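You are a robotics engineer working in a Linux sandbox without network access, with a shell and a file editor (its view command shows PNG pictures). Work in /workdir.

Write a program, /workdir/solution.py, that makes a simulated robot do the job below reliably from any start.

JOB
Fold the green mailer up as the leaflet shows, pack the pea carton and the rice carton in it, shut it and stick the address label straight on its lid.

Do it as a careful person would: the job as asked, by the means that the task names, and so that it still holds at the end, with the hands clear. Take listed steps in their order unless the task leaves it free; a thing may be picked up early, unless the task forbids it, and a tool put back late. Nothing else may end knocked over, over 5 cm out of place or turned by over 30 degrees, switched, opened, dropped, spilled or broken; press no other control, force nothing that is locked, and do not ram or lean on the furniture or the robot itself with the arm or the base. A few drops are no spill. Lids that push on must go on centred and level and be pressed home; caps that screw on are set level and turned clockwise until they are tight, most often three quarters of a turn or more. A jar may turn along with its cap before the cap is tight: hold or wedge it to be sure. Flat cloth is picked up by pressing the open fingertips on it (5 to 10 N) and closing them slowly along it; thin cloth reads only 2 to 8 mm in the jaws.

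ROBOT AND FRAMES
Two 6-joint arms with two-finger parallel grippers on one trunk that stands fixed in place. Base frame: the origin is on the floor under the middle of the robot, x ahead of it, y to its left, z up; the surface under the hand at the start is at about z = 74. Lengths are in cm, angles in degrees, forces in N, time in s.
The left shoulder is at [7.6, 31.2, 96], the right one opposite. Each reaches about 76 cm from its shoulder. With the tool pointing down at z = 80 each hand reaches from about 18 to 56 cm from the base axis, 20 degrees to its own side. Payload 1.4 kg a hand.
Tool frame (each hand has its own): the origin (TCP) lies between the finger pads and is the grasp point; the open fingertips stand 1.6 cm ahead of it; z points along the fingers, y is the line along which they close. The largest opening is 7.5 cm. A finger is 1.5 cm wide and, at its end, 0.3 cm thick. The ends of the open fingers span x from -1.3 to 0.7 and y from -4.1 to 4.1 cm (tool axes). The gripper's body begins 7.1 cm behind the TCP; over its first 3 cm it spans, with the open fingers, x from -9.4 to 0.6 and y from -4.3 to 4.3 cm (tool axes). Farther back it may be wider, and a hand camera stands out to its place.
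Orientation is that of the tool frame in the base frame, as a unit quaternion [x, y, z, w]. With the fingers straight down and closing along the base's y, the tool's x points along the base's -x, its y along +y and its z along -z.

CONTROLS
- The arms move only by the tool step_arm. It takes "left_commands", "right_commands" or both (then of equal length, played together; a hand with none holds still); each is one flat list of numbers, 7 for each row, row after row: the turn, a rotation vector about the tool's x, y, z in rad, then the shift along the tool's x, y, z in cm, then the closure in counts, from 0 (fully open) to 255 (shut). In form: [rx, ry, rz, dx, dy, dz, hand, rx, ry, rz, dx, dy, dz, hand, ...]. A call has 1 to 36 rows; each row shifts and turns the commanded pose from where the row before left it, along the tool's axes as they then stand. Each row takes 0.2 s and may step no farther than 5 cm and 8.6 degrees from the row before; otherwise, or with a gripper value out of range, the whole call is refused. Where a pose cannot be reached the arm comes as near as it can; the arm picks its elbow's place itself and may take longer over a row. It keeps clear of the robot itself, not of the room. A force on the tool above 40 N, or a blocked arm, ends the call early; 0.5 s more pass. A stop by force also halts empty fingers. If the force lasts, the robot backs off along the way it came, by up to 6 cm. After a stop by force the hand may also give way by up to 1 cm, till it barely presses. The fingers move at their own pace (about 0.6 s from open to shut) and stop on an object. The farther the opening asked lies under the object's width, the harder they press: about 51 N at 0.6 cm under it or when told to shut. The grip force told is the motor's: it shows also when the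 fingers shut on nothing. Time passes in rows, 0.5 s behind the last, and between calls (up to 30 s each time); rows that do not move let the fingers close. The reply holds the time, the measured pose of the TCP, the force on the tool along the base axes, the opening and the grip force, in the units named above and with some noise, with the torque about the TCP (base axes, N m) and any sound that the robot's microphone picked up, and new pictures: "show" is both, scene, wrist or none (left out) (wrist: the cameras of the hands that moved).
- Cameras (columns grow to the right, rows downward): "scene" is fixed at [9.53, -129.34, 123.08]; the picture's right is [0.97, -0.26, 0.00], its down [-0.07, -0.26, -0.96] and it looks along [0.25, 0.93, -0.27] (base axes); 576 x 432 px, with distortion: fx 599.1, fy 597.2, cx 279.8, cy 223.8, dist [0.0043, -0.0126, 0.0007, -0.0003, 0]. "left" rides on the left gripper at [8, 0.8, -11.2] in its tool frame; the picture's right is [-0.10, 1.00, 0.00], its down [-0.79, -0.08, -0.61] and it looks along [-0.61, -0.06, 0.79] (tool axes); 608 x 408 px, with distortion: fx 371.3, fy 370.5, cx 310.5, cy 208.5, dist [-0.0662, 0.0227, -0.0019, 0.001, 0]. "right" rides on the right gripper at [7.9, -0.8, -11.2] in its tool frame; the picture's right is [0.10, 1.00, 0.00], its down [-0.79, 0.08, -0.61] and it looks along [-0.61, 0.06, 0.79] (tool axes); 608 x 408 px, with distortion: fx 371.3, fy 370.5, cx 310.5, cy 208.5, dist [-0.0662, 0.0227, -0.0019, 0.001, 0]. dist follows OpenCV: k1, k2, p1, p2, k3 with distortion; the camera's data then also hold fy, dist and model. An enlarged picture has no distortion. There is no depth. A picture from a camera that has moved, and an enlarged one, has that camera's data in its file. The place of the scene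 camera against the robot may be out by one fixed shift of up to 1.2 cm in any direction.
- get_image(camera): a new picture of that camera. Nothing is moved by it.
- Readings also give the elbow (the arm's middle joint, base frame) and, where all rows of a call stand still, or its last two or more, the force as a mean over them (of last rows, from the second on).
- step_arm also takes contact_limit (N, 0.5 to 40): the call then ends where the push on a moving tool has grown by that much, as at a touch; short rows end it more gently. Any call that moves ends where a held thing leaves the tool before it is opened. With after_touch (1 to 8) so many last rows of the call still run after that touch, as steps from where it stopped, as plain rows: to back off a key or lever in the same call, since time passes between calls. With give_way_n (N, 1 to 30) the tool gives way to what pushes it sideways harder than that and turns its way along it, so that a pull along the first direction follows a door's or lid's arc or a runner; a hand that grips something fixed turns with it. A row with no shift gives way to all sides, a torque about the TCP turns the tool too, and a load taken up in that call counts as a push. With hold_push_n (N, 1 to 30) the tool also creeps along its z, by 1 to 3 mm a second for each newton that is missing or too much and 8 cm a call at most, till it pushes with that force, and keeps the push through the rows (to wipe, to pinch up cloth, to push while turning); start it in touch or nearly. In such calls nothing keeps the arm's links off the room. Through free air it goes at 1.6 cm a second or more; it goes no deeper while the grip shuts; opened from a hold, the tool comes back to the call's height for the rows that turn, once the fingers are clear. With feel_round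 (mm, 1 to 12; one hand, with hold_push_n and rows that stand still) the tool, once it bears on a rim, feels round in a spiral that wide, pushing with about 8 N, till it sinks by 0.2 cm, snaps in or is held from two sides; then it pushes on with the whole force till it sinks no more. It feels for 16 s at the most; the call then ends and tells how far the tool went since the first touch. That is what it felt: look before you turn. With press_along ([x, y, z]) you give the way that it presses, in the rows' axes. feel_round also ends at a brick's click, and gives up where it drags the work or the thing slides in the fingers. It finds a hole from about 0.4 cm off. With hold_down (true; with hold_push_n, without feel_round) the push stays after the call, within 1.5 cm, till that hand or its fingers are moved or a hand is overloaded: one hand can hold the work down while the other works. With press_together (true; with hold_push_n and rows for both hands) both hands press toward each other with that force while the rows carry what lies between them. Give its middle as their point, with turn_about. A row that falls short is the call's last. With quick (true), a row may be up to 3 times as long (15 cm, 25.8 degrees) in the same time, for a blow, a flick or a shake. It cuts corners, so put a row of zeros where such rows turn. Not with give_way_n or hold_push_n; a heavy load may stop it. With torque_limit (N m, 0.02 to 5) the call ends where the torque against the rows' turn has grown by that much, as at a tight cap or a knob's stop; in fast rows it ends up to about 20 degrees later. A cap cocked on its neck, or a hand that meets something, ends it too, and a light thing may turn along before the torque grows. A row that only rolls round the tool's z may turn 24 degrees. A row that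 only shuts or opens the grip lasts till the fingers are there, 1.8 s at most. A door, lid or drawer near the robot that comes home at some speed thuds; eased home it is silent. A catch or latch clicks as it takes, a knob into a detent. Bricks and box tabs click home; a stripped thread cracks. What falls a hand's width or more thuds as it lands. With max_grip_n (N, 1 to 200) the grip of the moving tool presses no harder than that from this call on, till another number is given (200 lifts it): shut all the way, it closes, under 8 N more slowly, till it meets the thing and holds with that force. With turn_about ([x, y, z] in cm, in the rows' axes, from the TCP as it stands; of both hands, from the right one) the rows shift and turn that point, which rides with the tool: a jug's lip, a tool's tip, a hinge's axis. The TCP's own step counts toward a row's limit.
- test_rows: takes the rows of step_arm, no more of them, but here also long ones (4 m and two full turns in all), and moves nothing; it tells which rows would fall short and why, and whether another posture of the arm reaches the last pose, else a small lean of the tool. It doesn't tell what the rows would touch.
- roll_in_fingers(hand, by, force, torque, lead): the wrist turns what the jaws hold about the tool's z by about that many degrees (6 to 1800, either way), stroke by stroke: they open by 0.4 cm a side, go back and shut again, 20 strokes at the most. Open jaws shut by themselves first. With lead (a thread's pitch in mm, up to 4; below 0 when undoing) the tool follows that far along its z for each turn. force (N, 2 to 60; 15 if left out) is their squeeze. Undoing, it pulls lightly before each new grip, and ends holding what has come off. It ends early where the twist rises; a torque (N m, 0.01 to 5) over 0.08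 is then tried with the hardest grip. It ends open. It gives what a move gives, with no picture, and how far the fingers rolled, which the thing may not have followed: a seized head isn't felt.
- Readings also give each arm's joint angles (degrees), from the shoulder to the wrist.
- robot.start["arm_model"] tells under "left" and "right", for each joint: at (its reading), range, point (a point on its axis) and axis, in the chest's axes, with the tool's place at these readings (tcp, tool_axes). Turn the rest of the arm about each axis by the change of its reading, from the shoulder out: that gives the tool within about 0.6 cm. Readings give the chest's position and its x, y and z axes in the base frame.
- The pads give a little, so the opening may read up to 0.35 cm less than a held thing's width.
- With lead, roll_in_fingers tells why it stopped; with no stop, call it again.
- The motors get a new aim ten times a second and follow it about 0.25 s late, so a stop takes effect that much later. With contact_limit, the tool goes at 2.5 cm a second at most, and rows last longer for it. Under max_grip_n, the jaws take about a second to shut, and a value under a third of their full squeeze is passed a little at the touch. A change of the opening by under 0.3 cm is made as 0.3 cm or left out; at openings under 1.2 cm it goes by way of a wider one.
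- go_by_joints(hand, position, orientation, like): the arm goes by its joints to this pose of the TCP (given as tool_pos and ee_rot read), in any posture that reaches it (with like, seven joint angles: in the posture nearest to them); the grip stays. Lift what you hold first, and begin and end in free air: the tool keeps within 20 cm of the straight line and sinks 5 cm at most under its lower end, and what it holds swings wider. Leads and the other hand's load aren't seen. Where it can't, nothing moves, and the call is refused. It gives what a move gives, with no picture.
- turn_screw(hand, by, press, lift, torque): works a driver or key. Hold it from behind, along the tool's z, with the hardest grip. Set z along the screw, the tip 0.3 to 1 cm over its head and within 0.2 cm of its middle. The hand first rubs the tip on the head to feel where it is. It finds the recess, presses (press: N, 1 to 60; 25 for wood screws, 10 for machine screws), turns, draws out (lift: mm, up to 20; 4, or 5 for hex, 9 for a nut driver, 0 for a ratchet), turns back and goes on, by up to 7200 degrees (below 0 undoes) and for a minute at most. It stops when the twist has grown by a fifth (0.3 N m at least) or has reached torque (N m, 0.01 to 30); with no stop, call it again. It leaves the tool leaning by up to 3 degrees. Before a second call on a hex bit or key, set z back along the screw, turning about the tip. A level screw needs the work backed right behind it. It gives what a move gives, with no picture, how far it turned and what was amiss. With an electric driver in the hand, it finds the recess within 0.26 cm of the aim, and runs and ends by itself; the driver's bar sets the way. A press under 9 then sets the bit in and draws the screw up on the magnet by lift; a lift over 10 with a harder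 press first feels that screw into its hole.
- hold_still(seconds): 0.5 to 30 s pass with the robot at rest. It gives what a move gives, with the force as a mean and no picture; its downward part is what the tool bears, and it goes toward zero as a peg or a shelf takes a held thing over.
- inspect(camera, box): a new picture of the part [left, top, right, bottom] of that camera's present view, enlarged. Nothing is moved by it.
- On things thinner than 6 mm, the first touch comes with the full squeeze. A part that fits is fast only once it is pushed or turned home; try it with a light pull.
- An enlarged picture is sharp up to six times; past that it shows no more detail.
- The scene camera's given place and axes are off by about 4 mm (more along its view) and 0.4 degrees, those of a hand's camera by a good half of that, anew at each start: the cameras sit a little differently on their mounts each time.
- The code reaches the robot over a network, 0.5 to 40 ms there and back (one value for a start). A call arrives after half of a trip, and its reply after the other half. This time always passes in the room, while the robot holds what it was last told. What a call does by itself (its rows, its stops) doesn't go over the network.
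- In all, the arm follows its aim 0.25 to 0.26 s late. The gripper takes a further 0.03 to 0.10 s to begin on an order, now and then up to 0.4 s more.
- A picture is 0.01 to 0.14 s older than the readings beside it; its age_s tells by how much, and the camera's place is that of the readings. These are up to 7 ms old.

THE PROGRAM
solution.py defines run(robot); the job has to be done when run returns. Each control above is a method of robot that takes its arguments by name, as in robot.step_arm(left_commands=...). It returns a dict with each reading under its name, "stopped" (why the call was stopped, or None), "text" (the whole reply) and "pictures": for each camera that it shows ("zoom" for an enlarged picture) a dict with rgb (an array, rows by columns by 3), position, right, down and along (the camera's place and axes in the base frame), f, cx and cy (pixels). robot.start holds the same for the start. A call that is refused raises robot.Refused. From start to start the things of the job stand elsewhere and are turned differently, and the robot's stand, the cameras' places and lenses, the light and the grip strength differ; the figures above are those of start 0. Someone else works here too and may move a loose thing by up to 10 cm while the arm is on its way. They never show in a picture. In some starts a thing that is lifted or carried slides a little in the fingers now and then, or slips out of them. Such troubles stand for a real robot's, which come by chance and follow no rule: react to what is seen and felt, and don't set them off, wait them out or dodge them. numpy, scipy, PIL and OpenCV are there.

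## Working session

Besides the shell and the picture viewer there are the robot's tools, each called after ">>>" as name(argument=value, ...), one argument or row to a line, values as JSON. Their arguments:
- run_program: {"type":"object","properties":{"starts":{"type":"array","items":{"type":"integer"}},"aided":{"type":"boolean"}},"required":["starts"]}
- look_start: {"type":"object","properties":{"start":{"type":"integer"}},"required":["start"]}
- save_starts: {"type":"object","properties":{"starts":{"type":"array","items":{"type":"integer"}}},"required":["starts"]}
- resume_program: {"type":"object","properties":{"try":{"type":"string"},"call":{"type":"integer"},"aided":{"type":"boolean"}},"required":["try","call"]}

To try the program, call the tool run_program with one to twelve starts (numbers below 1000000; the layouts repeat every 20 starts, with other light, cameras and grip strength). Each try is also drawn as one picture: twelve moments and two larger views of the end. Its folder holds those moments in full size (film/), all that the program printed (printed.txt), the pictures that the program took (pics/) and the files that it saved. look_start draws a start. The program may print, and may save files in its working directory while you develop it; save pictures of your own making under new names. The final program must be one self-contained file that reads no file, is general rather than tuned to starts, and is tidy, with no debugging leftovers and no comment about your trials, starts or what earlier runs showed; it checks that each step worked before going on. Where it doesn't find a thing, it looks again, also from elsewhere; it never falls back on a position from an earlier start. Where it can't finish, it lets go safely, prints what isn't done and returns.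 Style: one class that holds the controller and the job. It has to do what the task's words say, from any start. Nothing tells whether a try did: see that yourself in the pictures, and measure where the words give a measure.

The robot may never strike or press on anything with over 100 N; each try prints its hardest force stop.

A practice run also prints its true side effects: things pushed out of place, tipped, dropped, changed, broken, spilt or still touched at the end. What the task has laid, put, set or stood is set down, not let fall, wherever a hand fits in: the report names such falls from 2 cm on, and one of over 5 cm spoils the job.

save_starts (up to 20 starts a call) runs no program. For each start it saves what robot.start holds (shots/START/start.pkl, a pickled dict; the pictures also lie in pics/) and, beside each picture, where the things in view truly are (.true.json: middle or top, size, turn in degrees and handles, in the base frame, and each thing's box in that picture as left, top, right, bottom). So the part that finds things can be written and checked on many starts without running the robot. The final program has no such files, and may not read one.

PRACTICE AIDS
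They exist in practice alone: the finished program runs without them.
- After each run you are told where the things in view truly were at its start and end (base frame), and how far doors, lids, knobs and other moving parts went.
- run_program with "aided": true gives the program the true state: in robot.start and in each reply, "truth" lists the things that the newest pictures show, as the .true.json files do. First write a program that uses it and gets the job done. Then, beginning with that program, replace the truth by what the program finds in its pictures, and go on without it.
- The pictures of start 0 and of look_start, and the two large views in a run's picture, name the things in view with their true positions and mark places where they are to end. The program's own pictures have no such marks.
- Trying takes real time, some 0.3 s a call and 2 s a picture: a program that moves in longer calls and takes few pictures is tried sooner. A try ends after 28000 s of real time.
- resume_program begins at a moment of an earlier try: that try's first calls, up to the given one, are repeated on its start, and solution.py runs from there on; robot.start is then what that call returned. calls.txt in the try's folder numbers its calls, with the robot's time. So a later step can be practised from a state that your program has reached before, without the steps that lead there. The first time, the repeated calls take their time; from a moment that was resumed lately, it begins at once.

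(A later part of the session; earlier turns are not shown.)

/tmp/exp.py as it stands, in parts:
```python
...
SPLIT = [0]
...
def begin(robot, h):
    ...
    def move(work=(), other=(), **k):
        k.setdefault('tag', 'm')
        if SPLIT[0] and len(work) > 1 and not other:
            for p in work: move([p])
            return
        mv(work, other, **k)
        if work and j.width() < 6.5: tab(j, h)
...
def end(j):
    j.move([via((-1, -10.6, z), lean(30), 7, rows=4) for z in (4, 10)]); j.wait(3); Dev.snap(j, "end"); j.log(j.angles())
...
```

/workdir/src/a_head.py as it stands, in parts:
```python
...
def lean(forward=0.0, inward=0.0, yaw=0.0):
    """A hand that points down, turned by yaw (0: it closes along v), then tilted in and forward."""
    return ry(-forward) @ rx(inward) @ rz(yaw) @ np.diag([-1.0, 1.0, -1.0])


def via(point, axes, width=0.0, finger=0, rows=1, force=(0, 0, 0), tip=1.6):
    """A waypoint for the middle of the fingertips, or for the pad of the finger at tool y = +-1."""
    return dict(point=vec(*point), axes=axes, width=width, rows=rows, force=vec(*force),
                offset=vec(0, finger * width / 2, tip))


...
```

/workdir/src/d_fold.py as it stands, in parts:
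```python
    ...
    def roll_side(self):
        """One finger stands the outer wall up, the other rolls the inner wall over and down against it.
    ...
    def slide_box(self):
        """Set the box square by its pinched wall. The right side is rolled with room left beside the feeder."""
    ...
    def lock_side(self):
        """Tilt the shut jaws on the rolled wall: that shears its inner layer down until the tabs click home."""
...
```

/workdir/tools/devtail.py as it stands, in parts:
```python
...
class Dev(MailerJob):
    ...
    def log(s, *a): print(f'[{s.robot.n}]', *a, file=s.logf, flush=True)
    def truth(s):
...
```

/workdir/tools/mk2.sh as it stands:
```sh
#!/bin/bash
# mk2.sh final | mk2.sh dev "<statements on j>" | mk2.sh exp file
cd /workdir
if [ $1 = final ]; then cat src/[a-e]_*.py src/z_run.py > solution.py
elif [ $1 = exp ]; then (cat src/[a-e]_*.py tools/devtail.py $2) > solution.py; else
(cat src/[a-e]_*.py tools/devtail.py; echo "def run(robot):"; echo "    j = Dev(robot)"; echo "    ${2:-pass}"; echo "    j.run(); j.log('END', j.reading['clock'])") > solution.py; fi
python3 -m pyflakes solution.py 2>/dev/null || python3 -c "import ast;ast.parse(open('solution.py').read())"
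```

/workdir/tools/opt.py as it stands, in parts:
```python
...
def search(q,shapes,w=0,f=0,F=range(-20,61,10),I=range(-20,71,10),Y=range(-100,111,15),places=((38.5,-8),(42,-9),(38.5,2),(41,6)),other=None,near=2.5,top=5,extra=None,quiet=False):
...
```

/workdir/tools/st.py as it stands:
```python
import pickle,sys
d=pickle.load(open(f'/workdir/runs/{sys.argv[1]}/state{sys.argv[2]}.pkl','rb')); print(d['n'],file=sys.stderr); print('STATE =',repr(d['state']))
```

```bash
cd /workdir; cat > /tmp/q.py <<'E'
import sys; sys.path.insert(0,'/workdir/tools')
from recs import *
import re
for f in sorted(glob.glob('/workdir/runs/094_start*/')+glob.glob('/workdir/runs/085_start*/')):
    run=f.split('/')[-2]; st={}
    for l in open(f+'log.txt').read().splitlines():
        for k,v in re.findall(r'(\w+)=(-?[\d.]+)',l.split('>>')[1]) if '>>' in l else (): st[k]=float(v)
        if 'true' in l and 'LOOK' in l:
            for k,v in re.findall(r'(\w+)=(-?[\d.]+)',l.split('true')[1]): st[k]=float(v)
        m=re.search(r'STEP (\d+) fold_side (\w) (\d)',l)
        if m: h=m.group(2); first=m.group(3)=='0'; pre=(st.get('fw'),st.get('bw')); k0=m.group(1)
        if 'roll_side' in l and 'STOP' not in l and first: first=False; print(run,k0,h,'before',pre,'roll fw,bw',st.get('fw'),st.get('bw'),'ears',st.get(h+'fe'),st.get(h+'be'),'wall',st.get(h+'w'),'top,inner',st.get(h+'t'),st.get(h+'i'))
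E
python3 /tmp/q.py; sed -n '/def flatten/,/def hold_base/p' src/d_fold.py
```

```text
085_start105 6 r before (88.0, 81.0) roll fw,bw 88.0 89.0 ears 89.0 88.0 wall 90.0 top,inner 70.0 20.0
085_start107 6 r before (89.0, 82.0) roll fw,bw 89.0 90.0 ears 92.0 87.0 wall 90.0 top,inner 99.0 52.0
085_start107 7 l before (91.0, 89.0) roll fw,bw 91.0 89.0 ears 89.0 87.0 wall 90.0 top,inner 99.0 50.0
085_start108 6 r before (90.0, 87.0) roll fw,bw 90.0 84.0 ears 91.0 87.0 wall 90.0 top,inner 71.0 81.0
085_start109 6 r before (81.0, 82.0) roll fw,bw 92.0 90.0 ears 90.0 89.0 wall 90.0 top,inner 72.0 82.0
085_start112 6 r before (88.0, 87.0) roll fw,bw 88.0 86.0 ears 89.0 89.0 wall 89.0 top,inner 98.0 52.0
085_start112 7 l before (88.0, 88.0) roll fw,bw 89.0 90.0 ears 89.0 89.0 wall 90.0 top,inner 12.0 135.0
085_start114 6 r before (89.0, 81.0) roll fw,bw 89.0 90.0 ears 88.0 87.0 wall 89.0 top,inner 73.0 83.0
085_start116 6 r before (90.0, 86.0) roll fw,bw 90.0 82.0 ears 90.0 87.0 wall 88.0 top,inner 69.0 80.0
094_start101 6 l before (None, None) roll fw,bw 90.0 90.0 ears 88.0 89.0 wall 90.0 top,inner 68.0 74.0
094_start102 6 l before (95.0, None) roll fw,bw 92.0 88.0 ears 87.0 90.0 wall 90.0 top,inner 68.0 71.0
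094_start102 7 r before (91.0, 88.0) roll fw,bw 91.0 88.0 ears 88.0 90.0 wall 89.0 top,inner 99.0 38.0
094_start105 6 l before (None, None) roll fw,bw 83.0 85.0 ears 91.0 87.0 wall 90.0 top,inner 95.0 39.0
094_start105 7 r before (90.0, 90.0) roll fw,bw 90.0 90.0 ears 88.0 86.0 wall 90.0 top,inner 21.0 117.0
094_start108 6 l before (None, None) roll fw,bw 90.0 87.0 ears 88.0 87.0 wall 90.0 top,inner 69.0 73.0
094_start108 7 r before (91.0, 88.0) roll fw,bw 91.0 90.0 ears 90.0 88.0 wall 90.0 top,inner 22.0 119.0
094_start109 6 l before (None, None) roll fw,bw 88.0 87.0 ears 90.0 88.0 wall 90.0 top,inner 12.0 125.0
094_start109 7 r before (88.0, 89.0) roll fw,bw 88.0 89.0 ears 88.0 89.0 wall 90.0 top,inner 99.0 38.0
094_start112 6 l before (None, None) roll fw,bw 90.0 89.0 ears 89.0 86.0 wall 90.0 top,inner 85.0 58.0
094_start112 7 r before (91.0, 88.0) roll fw,bw 91.0 88.0 ears 88.0 86.0 wall 90.0 top,inner 99.0 38.0
094_start114 6 l before (None, None) roll fw,bw 90.0 89.0 ears 88.0 88.0 wall 90.0 top,inner 69.0 69.0
094_start114 7 r before (91.0, 89.0) roll fw,bw 91.0 89.0 ears 86.0 90.0 wall 90.0 top,inner 100.0 33.0
094_start119 6 l before (None, None) roll fw,bw 89.0 89.0 ears 89.0 88.0 wall 90.0 top,inner 25.0 113.0
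    def flatten(self, hand, sign, v, angle, top, axes, height, beside=lambda angle: {}):
        """Push the front (sign -1) or back (+1) wall over the base, from angle until it is folded by top."""
        force, before = 5.0, angle - 12
        for _ in range(20):
            point = vec(sign * (6.15 + 4.3 * cosd(angle) + 0.3 * sind(angle)), v,
                        0.15 + 4.3 * sind(angle) - 0.25 * cosd(angle) + height)
            way = min(before + (18 if sign > 0 else 4), 162)
            self.move(**{hand: [via(point, axes, rows=3, force=force * vec(-sign * sind(way), 0, cosd(way)))]},
                      **beside(angle))
            u, _, z = self.tip(hand) * (-sign, 1, 1) + (6.15, 0, -height - 0.15)
            reached = 180 - np.degrees(np.arctan2(z, u) - np.arcsin(0.36 / max(np.hypot(z, u), 0.4)))
            if reached > top - 1 or np.hypot(z, u) < 2.5:
                break
            force = min(force + np.clip(0.3 * (before + 7 - reached), 0, 1.5), 20)
            angle, before = min(reached + 11, top), reached

    def fold_front(self, attempt):
        """Fold the front wall far past upright, so that it springs back to upright."""
        def axes(angle):
            return lean(np.interp(angle, (35, 70, 140), (16, 22, 15)), 36, 90)

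        def push(angle, force, radius=4.3):
            point = vec(-6.15 - radius * cosd(angle) - 0.4 * sind(angle), -3.5,
                        0.15 + radius * sind(angle) - 0.2 * cosd(angle) + height * np.clip((angle - 90) / 40, 0, 1))
            return via(point, axes(angle), rows=2, force=force * vec(sind(angle), 0, cosd(angle)))

        ears = [hand + ' front ear' for hand in HANDS]
        self.loose = {'front': (40, 120), 'back': (0, 50), **dict.fromkeys(ears, (-60, 0))}
        self.keep_placed()
        holding = lean(4, 36, 80)
        self.move([via((-2.2, -8, 11), axes(150))], [via((3, -12.5, 14), holding)])
        self.press(self.other, (3, -4.5, 0.3), holding, 15)
        height = self.feel_height(self.work, vec(-2.2, -3.5, 0.3), axes(150))
        self.move([via((-2.2, -3.5, 1), axes(150), rows=2), via((-3, -3.5, 8), axes(120)), push(60, 0, 9),
                   push(35, 0, 7), push(40, 0)])
        self.move([push(60, 0.5), push(75, 2), push(90, 3.5)],
                  [via((3, -4.5, 0.3), holding, force=(-back, 0, -15)) for back in (1, 2, 3)])
        self.flatten(self.work, -1, -3.5, 102, 158 + 3 * attempt, axes(150), height)
        self.wait(10)
        self.move([push(140, 4), push(120, 2), push(100, 0.5), push(80, 0), push(80, 0, 10)])
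        self.move(other=self.rise(self.other))
        self.look(front=90, **dict.fromkeys(ears, -35))
        return self.mailer['front'] > 80

    def fold_back(self, attempt):
        """Pinch a lid wing, swing the lid forward with it and fold the back wall far past upright."""
        self.use('left')
        self.loose = {'back': (20, 110), 'front': (60, 110), 'left back ear': (-60, 0), 'right back ear': (-60, 0),
                      'left wing': (0, 30)}
        self.keep_placed()
        start = min(self.mailer['back'] + 2, 88)
        radius, outward, inward = 12.5, 0.0, np.interp(self.mailer['x'], (40, 43), (70, 80))

        def wing(angle, width=0.0, ahead=0.0, down=0.0, out=0.0, over=0.0, rows=2):
            along, normal = vec(cosd(angle), 0, sind(angle)), vec(-sind(angle), 0, cosd(angle))
            bent = turn(along, -np.interp(angle, (40, 60, 85, 110, 148), (42, 25, 3, 0, -12)))
            point = vec(6.15, outward - 9.3 - out, 0.15) + radius * along + bent @ vec(0, -1.3, 0) + over * normal
            return via(point, bent @ lean(angle - 90, inward, 90), width, rows=rows, force=ahead * normal - down * along)

        holding, pressing = lean(14, 28, 80), lean(5, 28, 90)
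        self.move([wing(start, 7.5, out=9, over=9), wing(start, 7.5, out=6, over=-0.8)], [via((-0.5, -8, 14), holding)])
        height = self.feel_height(self.other, vec(2.4, -5, 0.3), pressing)
        self.move(other=[via((2.4, -5, 0.3), pressing, rows=2), via((2.4, -5, 2), pressing)])
        self.press(self.other, (-0.5, -4, 0.3), holding, 12, 3)
        self.move([wing(start, 7.5, over=-0.8, rows=4), wing(start + 3, rows=5), wing(start + 3, rows=3)])
        if self.width() > 0.1:
            self.move([wing(angle, 0, np.interp(angle, (42, 65), (0, 2.3)), 2, rows=3)
                       for angle in (50, 60, 70, 80, 88) if angle > start + 3] + [wing(88, 0, 2.3, 7)])
            radius, outward = self.tip()[2] - 0.15, self.tip()[1] + 10.6
            self.move([wing(88, 0, 2.3, 8)])
            self.move(other=self.rise(self.other, 6) + [via((-3.5, -20, 13), holding), via((-3.5, -28, 18), holding)])
            self.move([wing(angle, 0, 2.6, np.interp(angle, (90, 120, 147), (8, 7, 4)), rows=2 + (angle > 120))
                       for angle in (100, 110, 120, 128, 135, 142)])
            self.move(other=[via(point, pressing) for point in ((2.5, -14, 15), (2.5, -5, 8), (2.8, -5, 4.2))])
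            self.flatten(self.other, 1, -5, 145, 156 + 3 * attempt, pressing, height,
                         lambda angle: {self.work: [wing(max(angle, 142), 0, 2, 3, rows=3)]})
            self.wait(10)
            self.move([wing(142, 0, 2.7, 4, rows=3)], [via((2.8, -5, 3.5), pressing, rows=3)]
                      + [via(point, pressing) for point in ((2.5, -5, 8), (2.5, -16, 15), (-2, -26, 18))])
            self.move([wing(angle, 0, force, 3, rows=4) for angle, force in ((135, 1.8), (120, 1.2), (105, 0.6), (92, 0))]
                      + [wing(92, 6, rows=4), wing(92, 6, out=8)])
            self.mailer.update({'back': 90, 'left back ear': -30, 'right back ear': -30})
        else:
            self.retreat()
        self.look()
        return self.mailer['back'] > 80

    # ------------------------------------------------------------------ ears and side walls

    def hold_base(self, force, work):
```

```bash
cd /workdir; for r in runs/094_start* runs/085_start*; do echo -n "$r "; grep -E "DONE fold_front|DONE fold_back|DONE fold_ears" $r/log.txt | sed -E 's/.*DONE (fold_[a-z]+)/\1/' | awk '{o=$1; for(i=2;i<=NF;i++) if($i ~ /^(fw|bw)=/) o=o" "$i; printf "%s | ", o}'; echo; done; ls runs/094_start119; grep -h -A12 "STEP 2 " runs/094_start119/log.txt | cut -c1-150; grep -il "on the way" runs/094_start119/*
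```

```text
runs/094_start101 fold_front | fold_back | fold_ears | fold_ears | 
runs/094_start102 fold_front fw=95 | fold_back fw=95? | fold_ears fw=95? | fold_ears fw=95? | 
runs/094_start105 fold_front | fold_back | fold_ears | fold_ears | 
runs/094_start108 fold_front | fold_back | fold_ears | fold_ears | 
runs/094_start109 fold_front | fold_back | fold_ears | fold_ears | 
runs/094_start112 fold_front | fold_back | fold_ears | fold_ears | 
runs/094_start114 fold_front | fold_back | fold_ears | fold_ears | 
runs/094_start119 fold_front | fold_back | fold_ears | fold_ears | 
runs/085_start102 fold_front fw=95 bw=35? | fold_back fw=93? bw=145? | fold_ears fw=89? bw=84? | 
runs/085_start105 fold_front fw=94? bw=35? | fold_back fw=93? bw=140? | fold_ears fw=88? bw=81? | fold_ears fw=88? bw=81? | 
runs/085_start107 fold_front fw=94? bw=35? | fold_back fw=94? bw=142? | fold_ears fw=89? bw=83? | fold_ears fw=89? bw=82? | 
runs/085_start108 fold_front fw=94? bw=35? | fold_back fw=92? bw=144? | fold_ears fw=89? bw=87? | fold_ears fw=90? bw=87? | 
runs/085_start109 fold_front fw=95? bw=35? | fold_back fw=94? bw=142? | fold_ears fw=90? bw=82? | fold_ears fw=81? bw=82? | 
runs/085_start112 fold_front fw=94 bw=34? | fold_back fw=93? bw=144? | fold_ears fw=89? bw=86? | fold_ears fw=88? bw=87? | 
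runs/085_start114 fold_front fw=94? bw=35? | fold_back fw=94? bw=141? | fold_ears fw=90? bw=83? | fold_ears fw=89? bw=81? | 
runs/085_start116 fold_front fw=95? bw=36? | fold_back fw=93? bw=144? | fold_ears fw=90? bw=87? | fold_ears fw=90? bw=86? | 
calls.txt
film
film.png
log.txt
pics
printed.txt
rec.pkl
sheet0.jpg
solution.py
start.pkl
state0_0.pkl
state1_0.pkl
state2_0.pkl
state3_0.pkl
state4_0.pkl
state5_0.pkl
state6_0.pkl
state6_1.pkl
state6_2.pkl
[67] STEP 2 fold_front 0 t 102.8 real 249
[68]   fold_front L[  3.1 -12.7  14. ] d[ 0.1 -0.2  0. ] F[-5 -1  0] w0.00g34 a0 R[-2.2 -7.9 11. ] d[-0.   0.1 -0. ] F[ 0 -1  1] w0.00g39 a0 >> x=39.7
[69]   fold_front.press L[ 3.2 -4.6  2.1] d[ 0.2 -0.1 -0.2] F[ 1 -1  2] w0.00g35 a0 
[70]   fold_front.press L[ 3.  -4.8  0.5] d[ 0.  -0.3  0.2] F[-3 -1 19] w0.00g34 a1 
[71]   feel_height.press R[-2.4 -3.4  2.4] d[-0.2  0.1  0.1] F[0 0 3] w0.00g38 a0 
[72]   feel_height.press R[-2.5 -3.6  0.6] d[-0.3 -0.1  0.3] F[-4 -3 14] w0.00g38 a1 
[73]   fold_front R[-9.7 -3.4  2.9] d[0.  0.1 0.1] F[-2 -2  2] w0.00g39 a0 
[74]   fold_front L[ 2.9 -4.7  0.5] d[-0.1 -0.2  0.2] F[ 4 -2 16] w0.00g35 a1 R[-6.3 -3.5  4.6] d[ 0.2 -0.   0.2] F[-5 -1  0] w0.00g38 a1 
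[75]   flatten R[-4.9 -3.8  4.8] d[ 0.6 -0.3  0.1] F[-6 -2  1] w0.00g39 a1 
[76]   flatten R[-3.9 -3.8  4.5] d[ 0.3 -0.3  0.2] F[-9 -2  5] w0.00g39 a1 
[77]   flatten R[-2.9 -3.7  3.8] d[ 0.4 -0.2  0.1] F[-4 -1  6] w0.00g38 a1 
[78]   flatten R[-2.6 -3.7  3.4] d[ 0.  -0.2  0.6] F[-8 -3  9] w0.00g38 a1 
[79]   flatten R[-2.4 -3.7  3.2] d[-0.  -0.2  0.7] F[-6 -4 11] w0.00g39 a1 grep: runs/094_start119/film: Is a directory
grep: runs/094_start119/pics: Is a directory
```

```bash
cd /workdir; cat > /tmp/run.py <<'E'
def run(robot):
    j = begin(robot,'left'); p = lean(5, 15, 90)
    j.move([via((-3, -16, 15), p), via((-4, -7, 12), p), via((-5, -7, 4.3), p)])
    for u in np.arange(-5.5, -7.5, -0.2):
        j.move([via((u, -7, 4.3), p)]); j.log('FW', j.truth()['front'])
        if j.truth()['front'] < 89.5: break
    j.move([via((-5, -7, 4.3), p, rows=2), via((-4, -7, 13), p), via((-2, -16, 15), lean(20, 15, 40))]); j.log('FW', j.truth()['front'])
    SPLIT[0] = 1; j.roll_side(); SPLIT[0] = 0;  j.log('FW', j.truth()['front'])
    j.slide_box(); j.lock_side()
    end(j)
E
(python3 tools/st.py 094_start119 6_0; cat tools/e_roll.py /tmp/run.py) > /tmp/exp.py; tools/mk2.sh exp /tmp/exp.py
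```

```text
145
```

>>> resume_program(
  try="094_start119",
  call=161,
  aided=true,
)

```text
start 119: the program ran to its end; ended at 411 s after 27 calls; force stops 0; side effects: none; picture: runs/100_start119/film.png
truly, at the start (base frame, cm): green mailer middle [38.3, 8.2, 74.1], turned -87.0 degrees; pea carton middle [39.3, 53.1, 76.3], turned -167.0 degrees; green mailer inside top [38.7, 8.2, 74.3], turned -87.0 degrees; rice carton middle [41.1, 42.3, 76.3], turned -175.0 degrees; address label middle [36.8, -31.3, 82.4], turned -93.0 degrees; label feeder middle [40.5, -31.5, 78.6], turned -93.0 degrees; parcel label board middle [45.4, -31.7, 75.9], turned -93.0 degrees; green mailer left front ear middle [28.9, 20.3, 74.1], turned to -0.0 degrees (shut 90.0, open 0.0); green mailer left inner wall middle [37.2, 27.0, 74.1], turned to 0.0 degrees (shut 90.0, open 0.0); green mailer left wall top middle [37.4, 24.1, 74.1], turned to 0.0 degrees (shut 90.0, open 0.0); green mailer left outer wall middle [37.5, 21.1, 74.1], turned to 0.0 degrees (shut 90.0, open 0.0); green mailer left back ear middle [46.2, 21.3, 74.1], turned to 0.0 degrees (shut 90.0, open 0.0); parcel goods board middle [40.2, 47.7, 75.9], turned -171.0 degrees; green mailer front wall middle [29.5, 7.6, 74.1], turned to 0.0 degrees (shut 90.0, open 0.0); green mailer right inner wall middle [39.4, -10.7, 74.1], turned to 0.0 degrees (shut 90.0, open 0.0); green mailer right wall top middle [39.2, -7.8, 74.1], turned to 0.0 degrees (shut 90.0, open 0.0)
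truly, at the end (base frame, cm): green mailer middle [41.5, 3.8, 74.1], turned -92.0 degrees; pea carton middle [39.3, 53.1, 76.3], turned -167.0 degrees; green mailer inside top [41.9, 3.8, 74.3], turned -92.0 degrees; rice carton middle [41.1, 42.3, 76.3], turned -175.0 degrees; address label middle [36.8, -31.3, 82.4], turned -93.0 degrees; green mailer left wall top middle [41.9, 13.8, 79.5], turned to 80.3 degrees (shut 90.0, open 0.0); green mailer left front ear middle [38.4, 13.9, 76.7], turned to 89.5 degrees (shut 90.0, open 0.0); green mailer left inner wall middle [41.8, 13.4, 77.0], turned to 98.8 degrees (shut 90.0, open 0.0); green mailer left outer wall middle [41.9, 14.1, 76.8], turned to 89.5 degrees (shut 90.0, open 0.0); green mailer left lid wing middle [48.4, 14.6, 85.6], turned to -1.9 degrees (shut 90.0, open 0.0); green mailer left back ear middle [45.3, 13.6, 76.7], turned to 89.5 degrees (shut 90.0, open 0.0); green mailer right lid wing middle [47.4, -7.6, 85.6], turned to 0.1 degrees (shut 90.0, open 0.0); green mailer front wall middle [35.3, 4.0, 76.8], turned to 89.2 degrees (shut 90.0, open 0.0); green mailer lid middle [47.8, 3.5, 85.4], turned to -0.3 degrees (shut 90.0, open 0.0); green mailer back wall middle [47.7, 3.5, 76.8], turned to 89.0 degrees (shut 90.0, open 0.0); green mailer right front ear middle [37.6, -6.0, 76.7], turned to 91.3 degrees (shut 90.0, open 0.0)
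truly, parts that move: green mailer left front ear turns from 90 (shut) to 0 (open) degrees: -0 at the start, -0 to 99.3 on the way, 89.5 at the end; green mailer left inner wall turns from 90 (shut) to 0 (open) degrees: 0 at the start, 0 to 112.3 on the way, 98.8 at the end; green mailer left wall top turns from 90 (shut) to 0 (open) degrees: 0 at the start, 0 to 94 on the way, 80.3 at the end; green mailer left outer wall turns from 90 (shut) to 0 (open) degrees: 0 at the start, 0 to 90.8 on the way, 89.5 at the end; green mailer left back ear turns from 90 (shut) to 0 (open) degrees: 0 at the start, 0 to 99.3 on the way, 89.5 at the end; green mailer front wall turns from 90 (shut) to 0 (open) degrees: 0 at the start, 0 to 92.1 on the way, 89.2 at the end; green mailer right inner wall turns from 90 (shut) to 0 (open) degrees: 0 at the start, 0 to 0 on the way, 0 at the end; green mailer right wall top turns from 90 (shut) to 0 (open) degrees: 0 at the start, 0 to 0 on the way, 0 at the end
```

```bash
cd /workdir; grep -E "FW|TAB|STOP|click" runs/100_start119/log.txt | cut -c1-110 | tail -32
```

```text
[2]    TAB 44.2 9.3 26.5 v=15.48 z=9.51
[3]    TAB 44.2 9.3 26.5 v=15.48 z=9.51
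[3] FW 90.0
[4]    TAB 44.2 9.3 26.5 v=15.48 z=9.51
[4] FW 89.3
[5]    TAB 44.2 9.3 26.5 v=15.48 z=9.51
[5] FW 89.2
[6]    TAB 44.2 9.3 26.5 v=15.48 z=9.51
[7]    TAB 44.2 9.3 26.5 v=15.48 z=9.51
[8]    TAB 53.9 11.5 31.5 v=13.07 z=10.22
[9]    TAB 77.7 13.8 36.3 v=8.06 z=10.07
[10]    TAB 90.4 14.6 36.3 v=5.81 z=9.27
[11]    TAB 87.0 14.2 37.3 v=6.35 z=9.48
[12]    TAB 88.6 13.0 35.6 v=6.28 z=9.57
[13]    TAB 90.5 13.4 36.4 v=5.88 z=9.35
[14]    TAB 90.6 18.1 47.2 v=5.03 z=8.06
[15]    TAB 90.8 30.2 70.3 v=4.52 z=4.69
[16]    TAB 90.8 62.2 65.6 v=5.39 z=2.09
[17]    TAB 90.6 89.9 61.0 v=7.02 z=0.41
[18]    TAB 90.5 94.0 60.8 v=7.36 z=0.21
[19]    TAB 90.3 68.4 111.6 v=9.74 z=-0.03
[20]    TAB 90.3 68.3 111.7 v=9.74 z=-0.03
[20] FW 89.0
[22]    TAB 90.1 67.7 112.3 v=9.74 z=-0.02
[23]   m L[-1.  -9.9  3.5] d[ 0.   0.9 -0.2] F[-3 -4 10] w1.66g50 a6 heard: click, click >> x=41.7 y=2.8 li=98
[23]    TAB 90.5 82.5 98.0 v=9.75 z=-0.18
[24]    TAB 89.5 80.3 98.8 v=9.62 z=-0.14
```

```bash
cd /workdir; cat tools/side2.py; sed -n '1,/def see_thing/p' src/c_vis.py
```

```text
from recs import *
for run in sorted(glob.glob('/workdir/runs/094_*')+glob.glob('/workdir/runs/085_*')):
    run=os.path.basename(run); j=job(run); o=[]
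    for r in recs(run):
        if r['what']!='mailer' or not r['step'].startswith('fold_side') or len(r['angles'])!=3: continue
        h=list(r['angles'])[0].split()[0]; t=r['truth']; v=views(j,r); j.mailer=dict(r['before']); j.see_mailer(v,r['angles']); s=dict(j.mailer)
        def sc(a): return j.cover(v,'mailer',dict(s,**dict(zip(r['angles'],a))))@(1,-1)
        o.append(f"{h[0]}{t[h+' wall']:.0f}:{s[h+' wall']:.0f}/{sc((90,85,95))-max(sc((52,35,71)),sc((60,34,79)),sc((52,50,20))):.0f}")
    print(run,*o)
    # ------------------------------------------------------------------ vision

    def view(self, camera, picture=None):
        """A picture, undistorted and white-balanced as on the flat blank, with its calibrated camera."""
        if picture is None and camera == 'scene':
            picture = self.zoom(self.origin + self.axes @ vec(5, 0, 5), 31)
        elif picture is None:
            picture = self.robot.get_image(camera=camera)['pictures'][camera]
        lens = np.array([[picture['f'], 0, picture['cx']],
                         [0, picture.get('fy', picture['f']), picture['cy']], [0, 0, 1]], float)
        rgb = picture['rgb']
        if np.any(picture.get('dist', 0)):
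            rgb = cv2.undistort(rgb, lens, vec(*picture['dist']))
        rgb = cv2.GaussianBlur(rgb.astype(np.float32), (0, 0), 0.9) + 4
        card = (rgb[..., 1] > 1.2 * rgb[..., 0]) & (rgb[..., 1] > 1.1 * rgb[..., 2])
        if self.edge is None and card.sum() > 4000:
            gain = CARD_COLOUR / np.median(rgb[card], axis=0)
            self.gain[camera] = gain / gain.mean()
        red, green, blue = np.moveaxis(rgb * self.gain[camera].astype(np.float32), -1, 0)
        warmth, light = (red - blue) / (red + blue), (red + green + blue) / 3
        wood = warmth > 0.18
        view = dict(camera=camera, lens=lens, warmth=warmth, greenness=(green - red) / (green + red),
                    blueness=(blue - green) / (blue + green), maps={}, pale=0.155,
                    light=light / np.median(light[wood] if wood.sum() > 4000 else light))
        return dict(view, **self.camera_pose(camera, picture))

    def zoom(self, point, radius):
        """An enlarged picture of the scene camera's view round a point."""
        scene, way = self.scene, point - self.scene['position']
        scale = scene['f'] / max(way @ scene['along'], 30)
        height, width = scene['rgb'].shape[:2]
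        half = vec(1, height / width) * min(radius * scale, width / 2)
        middle = vec(scene['cx'], scene['cy']) + scale * vec(way @ scene['right'], way @ scene['down'])
        middle = np.clip(middle, half, vec(width, height) - half)
        box = [int(value) for value in (*(middle - half), *(middle + half))]
        return self.robot.inspect(camera='scene', box=box)['pictures']['zoom']

    def camera_pose(self, camera, picture):
        """The camera's true pose, and how a shift and a turn of it depend on the calibration."""
        place = vec(*picture['position'])
        axes = Rotation.from_matrix(np.array([picture['right'], picture['down'], picture['along']]).T).as_matrix()
        slot, jacobian = SLOT[camera], np.zeros((6, len(SPREAD)))
        if camera == 'scene':
            error = self.calibration[slot:slot + 6]
            jacobian[:, slot:slot + 6] = np.eye(6)
            place = place + error[:3]
            return dict(place=place, axes=spin(error[3:]) @ axes, pivot=place, jacobian=jacobian,
                        noise=np.repeat([0.05, 0.02], 3))
        (read_place, read_axes), (tcp, tool) = self.read_pose(camera), self.pose(camera)
        mount = self.calibration[slot + 6:slot + 12]
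        place = tcp + tool @ (read_axes.T @ (place - read_place) + mount[:3])
        jacobian[:, slot:slot + 6] = self.slopes(camera, self.read_joints(camera))
        jacobian[:3, slot:slot + 6] -= self.slopes(camera, HOME)[:3]
        jacobian[:3, slot + 12:slot + 15] = np.eye(3)
        jacobian[:3, slot + 6:slot + 9] = jacobian[3:, slot + 9:slot + 12] = tool
        jacobian[:3, slot + 9:slot + 12] = np.radians(np.cross(tool.T, tcp - place)).T
        return dict(place=place, axes=tool @ spin(mount[3:]) @ read_axes.T @ axes, pivot=tcp, jacobian=jacobian,
                    noise=np.repeat([0.1, 0.25], 3))

    @staticmethod
    def colours(view, kind):
        """Maps of a view: above 0 on the thing's colour; and 1 on it, -1 beside it, 0 where it may be hidden."""
        if kind not in view['maps']:
            warmth, light, greenness = view['warmth'], view['light'], view['greenness']
            if kind == 'mailer':
                inside = np.minimum(greenness - 0.04, -2 * view['blueness'] - 0.04)
            elif kind == 'rice':
                inside = np.minimum(warmth - 0.35, greenness + 0.14)
            elif kind == 'pea':
                inside = np.min([view['pale'] - warmth, warmth, (light - 0.8) / 4, 0.05 - greenness], axis=0)
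            else:
                inside = np.minimum(0.09 - warmth, (light - 1.1) / 6)
            if kind != 'mailer':
                inside = cv2.morphologyEx(cv2.medianBlur(inside, 3), cv2.MORPH_CLOSE, np.ones((13, 13), np.uint8))
            clear = (warmth > view['pale'] + 0.01) | (light > 0.95) | (kind == 'label')
            if kind != 'mailer':
                clear |= greenness > 0.1
            view['maps'][kind] = inside, np.where(inside > 0, 1, -1.0 * clear).astype(np.float32)
        return view['maps'][kind]

    @staticmethod
    def project(view, points, error=np.zeros(6)):
        """Pixels of points, for the camera shifted and turned about its pivot by error."""
        turned = spin(error[3:])
        place = view['pivot'] + error[:3] + turned @ (view['place'] - view['pivot'])
        seen = (points - place) @ (turned @ view['axes'] @ view['lens'].T)
        return np.clip(seen[..., :2] / np.maximum(seen[..., 2:], 1e-3), -3000, 3000)

    @staticmethod
    def sample(image, pixels, outside=0.0):
        pixels = pixels.astype(np.float32)
        return cv2.remap(image, pixels[..., 0], pixels[..., 1], cv2.INTER_LINEAR,
                         borderMode=cv2.BORDER_CONSTANT, borderValue=outside)

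    @staticmethod
    def faces(kind, state):
        """The flat faces of a thing as (axes, origin, face)."""
        axes = rz(state['yaw']) @ ry(state.get('pitch', 0)) @ rx(state.get('roll', 0))
        origin = vec(state['x'], state['y'], TABLE + state['z'])
        if kind == 'label':
            return [(axes, origin, LABEL_FACE), (axes @ ry(state.get('bend', 0)), origin, LABEL_END)]
        if kind != 'mailer':
            return [(axes @ turned, origin + axes @ offset, flat) for turned, offset, flat in CARTON_FACES]
        placed = {None: (axes, origin)}
        for name, (parent, point, axis, _) in PANELS.items():
            axes, origin = placed[parent]
            folded = turn(axis, state.get(name, 0))
            placed[name] = axes @ folded, origin + axes @ (point - folded @ point)
        return [(*placed[name], panel[3]) for name, panel in PANELS.items()]

    def silhouette(self, view, faces, error=np.zeros(6)):
        mask = np.zeros(view['light'].shape, np.uint8)
        for axes, origin, (corners, _, _) in faces:
            pixels = self.project(view, corners @ axes.T + origin, error)
            cv2.fillPoly(mask, [(8 * pixels).astype(np.int32)], 1, shift=3)
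        return mask

    def cover(self, views, kind, state):
        """Areas in cm2 of the thing (of a carton, its top) that have its colour, and that clearly have not."""
        faces, areas = self.faces(kind, state)[:1 if kind in ('pea', 'rice') else None], np.zeros(2)
        middle = vec(self.mailer['x'], self.mailer['y'], TABLE) if kind == 'mailer' else faces[0][1]
        for view in views:
            evidence = self.colours(view, kind)[1][self.silhouette(view, faces) > 0]
            scale = np.linalg.norm(middle - view['place']) / view['lens'][0, 0]
            areas += scale ** 2 * vec((evidence > 0).sum(), (evidence < 0).sum())
        return areas

    def locate(self, views, state, span, swing):
        """Try the mailer at all places within span and all turns within swing; give the best."""
        faces, centre = self.faces('mailer', state), vec(state['x'], state['y'], 0)
        points = np.vstack([(0.8 * flat[1] + 0.2 * flat[0].mean(0)) @ axes.T + origin for axes, origin, flat in faces])
        points = points[::1 + len(points) // 160] - centre
        steps = np.arange(-span, span + 0.1, 1.5)
        shifts = np.array([(x, y, 0) for x in steps for y in steps])
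        best = []
        for angle in np.arange(-swing, swing + 0.1, 6):
            tried = (points @ rz(angle).T + centre)[None] + shifts[:, None]
            score = -0.003 * np.linalg.norm(shifts, axis=1)
            for view in views:
                score += self.sample(self.colours(view, 'mailer')[1], self.project(view, tried)).mean(1)
            x, y, _ = centre + shifts[score.argmax()]
            best.append(dict(state, x=x, y=y, yaw=state['yaw'] + angle))
        return max(best, key=lambda tried: self.cover(views, 'mailer', tried) @ (1, -1))

    def patches(self, view, kind, z):
        """Small patches of a carton's or the label's colour on the table, as states; the largest first."""
        xs = np.arange(self.edge + 2, self.edge + 42, 0.25)
        ys = np.arange(-70, -12, 0.25) if kind == 'label' else np.arange(5, 68, 0.25)
        grid = np.stack([*np.meshgrid(xs, ys), np.full((len(ys), len(xs)), TABLE + z + 0.7 * (kind != 'label'))], -1)
        evidence = self.sample(self.colours(view, kind)[1], self.project(view, grid))
        solid = cv2.morphologyEx(np.uint8(evidence > 0), cv2.MORPH_OPEN, np.ones((5, 5)))
        count, parts = cv2.connectedComponents(solid)
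        patches = []
        for part in (np.uint8(parts == index) for index in range(1, count)):
            ring = evidence[cv2.dilate(part, np.ones((13, 13))) > cv2.dilate(part, np.ones((5, 5)))]
            if 8 < part.sum() / 16 < 130 and part.sum() == part[1:-1, 1:-1].sum() and (ring < 0).mean() > 0.4:
                centre, size, yaw = cv2.minAreaRect(np.float32(grid[part > 0][:, :2]))
                yaw = (yaw + 45) % 90 - 45 if kind == 'label' else yaw + 90 * (size[1] > size[0])
                x, y, _ = vec(*centre, 0) - rz(yaw) @ vec(1.55 * (kind == 'label'), 0, 0)
                patches.append((int(part.sum()), dict(x=x, y=y, z=z, yaw=yaw)))
        return [state for _, state in sorted(patches, key=lambda patch: -patch[0])]

    def edge_offsets(self, view, kind, faces, error, reach):
        """For each rim point on the outline: how far out, in cm, the picture shows the thing's edge."""
        sides = [np.sign((view['place'] - origin) @ axes[:, 2]) for axes, origin, _ in faces]
        skin = 0.15 * (kind == 'mailer')

        def rim(placed):
            return np.vstack([flat[1] @ axes.T + origin + skin * side * axes[:, 2]
                              for (axes, origin, flat), side in zip(placed, sides)])

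        points = rim(faces)
        pixels = self.project(view, points, error)
        along = np.vstack([side * flat[2] @ axes.T for (axes, _, flat), side in zip(faces, sides)])
        along = self.project(view, points + 0.05 * along, error) - pixels
        normals = along[:, ::-1] * (-1, 1) / (np.linalg.norm(along, axis=1, keepdims=True) + 1e-9)
        scale = view['lens'][0, 0] / np.linalg.norm(points - view['place'], axis=1)

        def outward(image, distances, outside=0.0):
            return self.sample(image, pixels[:, None] + normals[:, None] * distances[..., None], outside)

        mask = self.silhouette(view, faces, error).astype(np.float32)
        on_outline = (outward(mask, 1.5 + scale[:, None] * vec(0.15, 0.45), 1.0) < 0.3).all(1)
        inside, evidence = self.colours(view, kind)
        distances = np.maximum(reach * scale, 5)[:, None] * np.linspace(-1, 1, 41)
        margin = np.maximum(0.2 * scale, 2.5)[:, None]
        level = outward(inside, distances)
        edge = ((level[:, :-1] > 0) & (level[:, 1:] <= 0) & (outward(evidence, distances - margin)[:, :-1] > 0.9)
                & (outward(evidence, distances + margin)[:, 1:] < -0.9))
        each, nearest = np.arange(len(points)), np.where(edge, np.abs(distances[:, :-1]), 1e9).argmin(1)
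        share = level[each, nearest] / (level[each, nearest] - level[each, nearest + 1] + 1e-9)
        offsets = (distances[each, nearest] + share * (distances[:, 1] - distances[:, 0])) / scale
        seen = on_outline & edge[each, nearest]

        def moved(placed, camera_error):
            return (((self.project(view, rim(placed), camera_error) - pixels) * normals).sum(1) / scale)[seen]

        return offsets[seen], moved

    def fit(self, views, kind, state, free, learn=False):
        """Fit the thing's outline to the views. free: the numbers of its state that may change -> their spread.

        Gives the new state, the spread that is left in those numbers and how many rim points agree.
        With learn, what the views tell about the cameras and the arms goes into the calibration.
        """
        names, count = list(free), len(free)
        jacobian = np.vstack([view['jacobian'] for view in views])
        cameras = jacobian @ self.covariance @ jacobian.T + np.diag(np.hstack([view['noise'] for view in views]) ** 2)
        prior = np.diag(np.r_[1 / vec(*free.values()) ** 2, np.zeros(len(cameras))])
        prior[count:, count:] = np.linalg.inv(cameras)
        start = np.r_[[state.get(name, 0) for name in names], np.zeros(len(cameras))]
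        values, nudge = start.copy(), 0.05
        for reach in (5, 5, 4, 3) * learn + (2.5, 2, 1.5, 1, 0.7, 0.5, 0.4, 0.4):
            state = dict(state, **dict(zip(names, values)))
            faces = self.faces(kind, state)
            nudged = [self.faces(kind, dict(state, **{name: state[name] + nudge})) for name in names]
            normal, gradient, agreeing = prior.copy(), prior @ (start - values), 0
            for index, view in enumerate(views):
                slot = slice(count + 6 * index, count + 6 * index + 6)
                offsets, moved = self.edge_offsets(view, kind, faces, values[slot], reach)
                slopes = np.zeros((len(values), len(offsets)))
                slopes[:count] = [moved(placed, values[slot]) / nudge for placed in nudged]
                slopes[slot] = [moved(faces, values[slot] + nudge * unit) / nudge for unit in np.eye(6)]
                weights = 1 / (1 + (offsets / (0.3 * reach)) ** 2) / (0.1 + 0.3 * reach) ** 2
                normal += (slopes * weights) @ slopes.T
                gradient += slopes @ (weights * offsets)
                agreeing += (np.abs(offsets) < 0.2).sum()
            values = values + np.linalg.solve(normal, gradient)
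        left = np.linalg.inv(normal)
        if learn and agreeing > 120:
            gain = self.covariance @ jacobian.T @ prior[count:, count:]
            self.calibration = self.calibration + gain @ values[count:]
            self.covariance = self.covariance - gain @ (cameras - left[count:, count:]) @ gain.T
        return dict(state, **dict(zip(names, values))), dict(zip(names, np.sqrt(np.diag(left)))), agreeing

    def see_mailer(self, views, angles, span=12, swing=30, learn=False):
        """Update the mailer's pose, and the creases in angles (name -> least and greatest angle)."""
        if self.mailer.get('right inner', 0) > 60:
            contents = [(rz(self.mailer['yaw']), vec(self.mailer['x'], self.mailer['y'], TABLE + z), CONTENTS_FACE)
                        for z in (0.3, 3.1, LID_TOP)]
            for view in views:
                evidence = self.colours(view, 'mailer')[1]
                evidence[(self.silhouette(view, contents) > 0) & (evidence < 0)] = 0

        def score(state):
            return self.cover(views, 'mailer', state) @ (1, -1)

        guesses = [dict(self.mailer, base=0)]
        if 5 < self.mailer.get('back', 0) < 60:
            guesses.append(dict(self.mailer, base=self.mailer['back']))
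        moved = max((self.locate(views, guess, span, swing) for guess in guesses), key=score)
        state = max(guesses, key=score)
        if np.hypot(moved['x'] - state['x'], moved['y'] - state['y']) > 2 or abs(moved['yaw'] - state['yaw']) > 7:
            state = max(state, moved, key=score)
        for name in 2 * list(angles):
            tried = np.r_[state.get(name, 0), np.arange(angles[name][0], angles[name][1] + 1, 10)]
            state[name] = max(tried, key=lambda angle: score(dict(state, **{name: angle}))
                              - 0.04 * abs(angle - self.mailer.get(name, 0)))
        free = dict(x=5, y=5, yaw=10, **dict.fromkeys([*angles, *['base', 'back'] * bool(state['base'])], 10))
        state, _, agreeing = self.fit(views, 'mailer', state, free, learn)
        green, missing = self.cover(views, 'mailer', state)
        if agreeing <= 120 if learn else agreeing < 40 or missing > 0.4 * green:
            return False
        self.mailer = dict(state, yaw=(state['yaw'] + 180) % 360 - 180)
        self.set_frame(self.mailer)
        return True

    def look(self, **expected):
        """Park the hands and measure the mailer, with the creases that the present step may have changed.

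        Where it isn't seen, look again from higher up. A blank that has rocked back is tipped down again.
        """
        self.mailer.update(expected)
        self.park()
        for higher in (None, via((-8, -16, 26), lean(0, 0, 20), 7.5), via((2, -22, 28), lean(10, 0, 60), 7.5), None):
            if higher:
                self.both([higher, dict(higher, rows=3)])
            if not self.see_mailer([self.view(camera) for camera in SLOT], self.loose, *((21, 60) if higher else ())):
                continue
            if self.mailer['base'] < 5:
                return
            pressing = lean(10, 20, 80)
            self.move(right=[via((1.5, -18.5, 9), pressing), via((1.5, -18.5, 0.3), pressing, rows=12),
                             via((1.5, -18.5, 0.3), pressing, rows=3, force=(0, 0, -3)),
                             via((1.5, -18.5, 3), pressing, rows=4)])
            self.park()
        raise RuntimeError('the mailer is not to be seen')

    def glance(self):
        """Measure the mailer from where the hands are; keep its last pose if it is hidden."""
        self.see_mailer([self.view(self.work), self.view('scene')], {}, 3, 6)

    def see_thing(self, views, kind, guess, least=18):
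```

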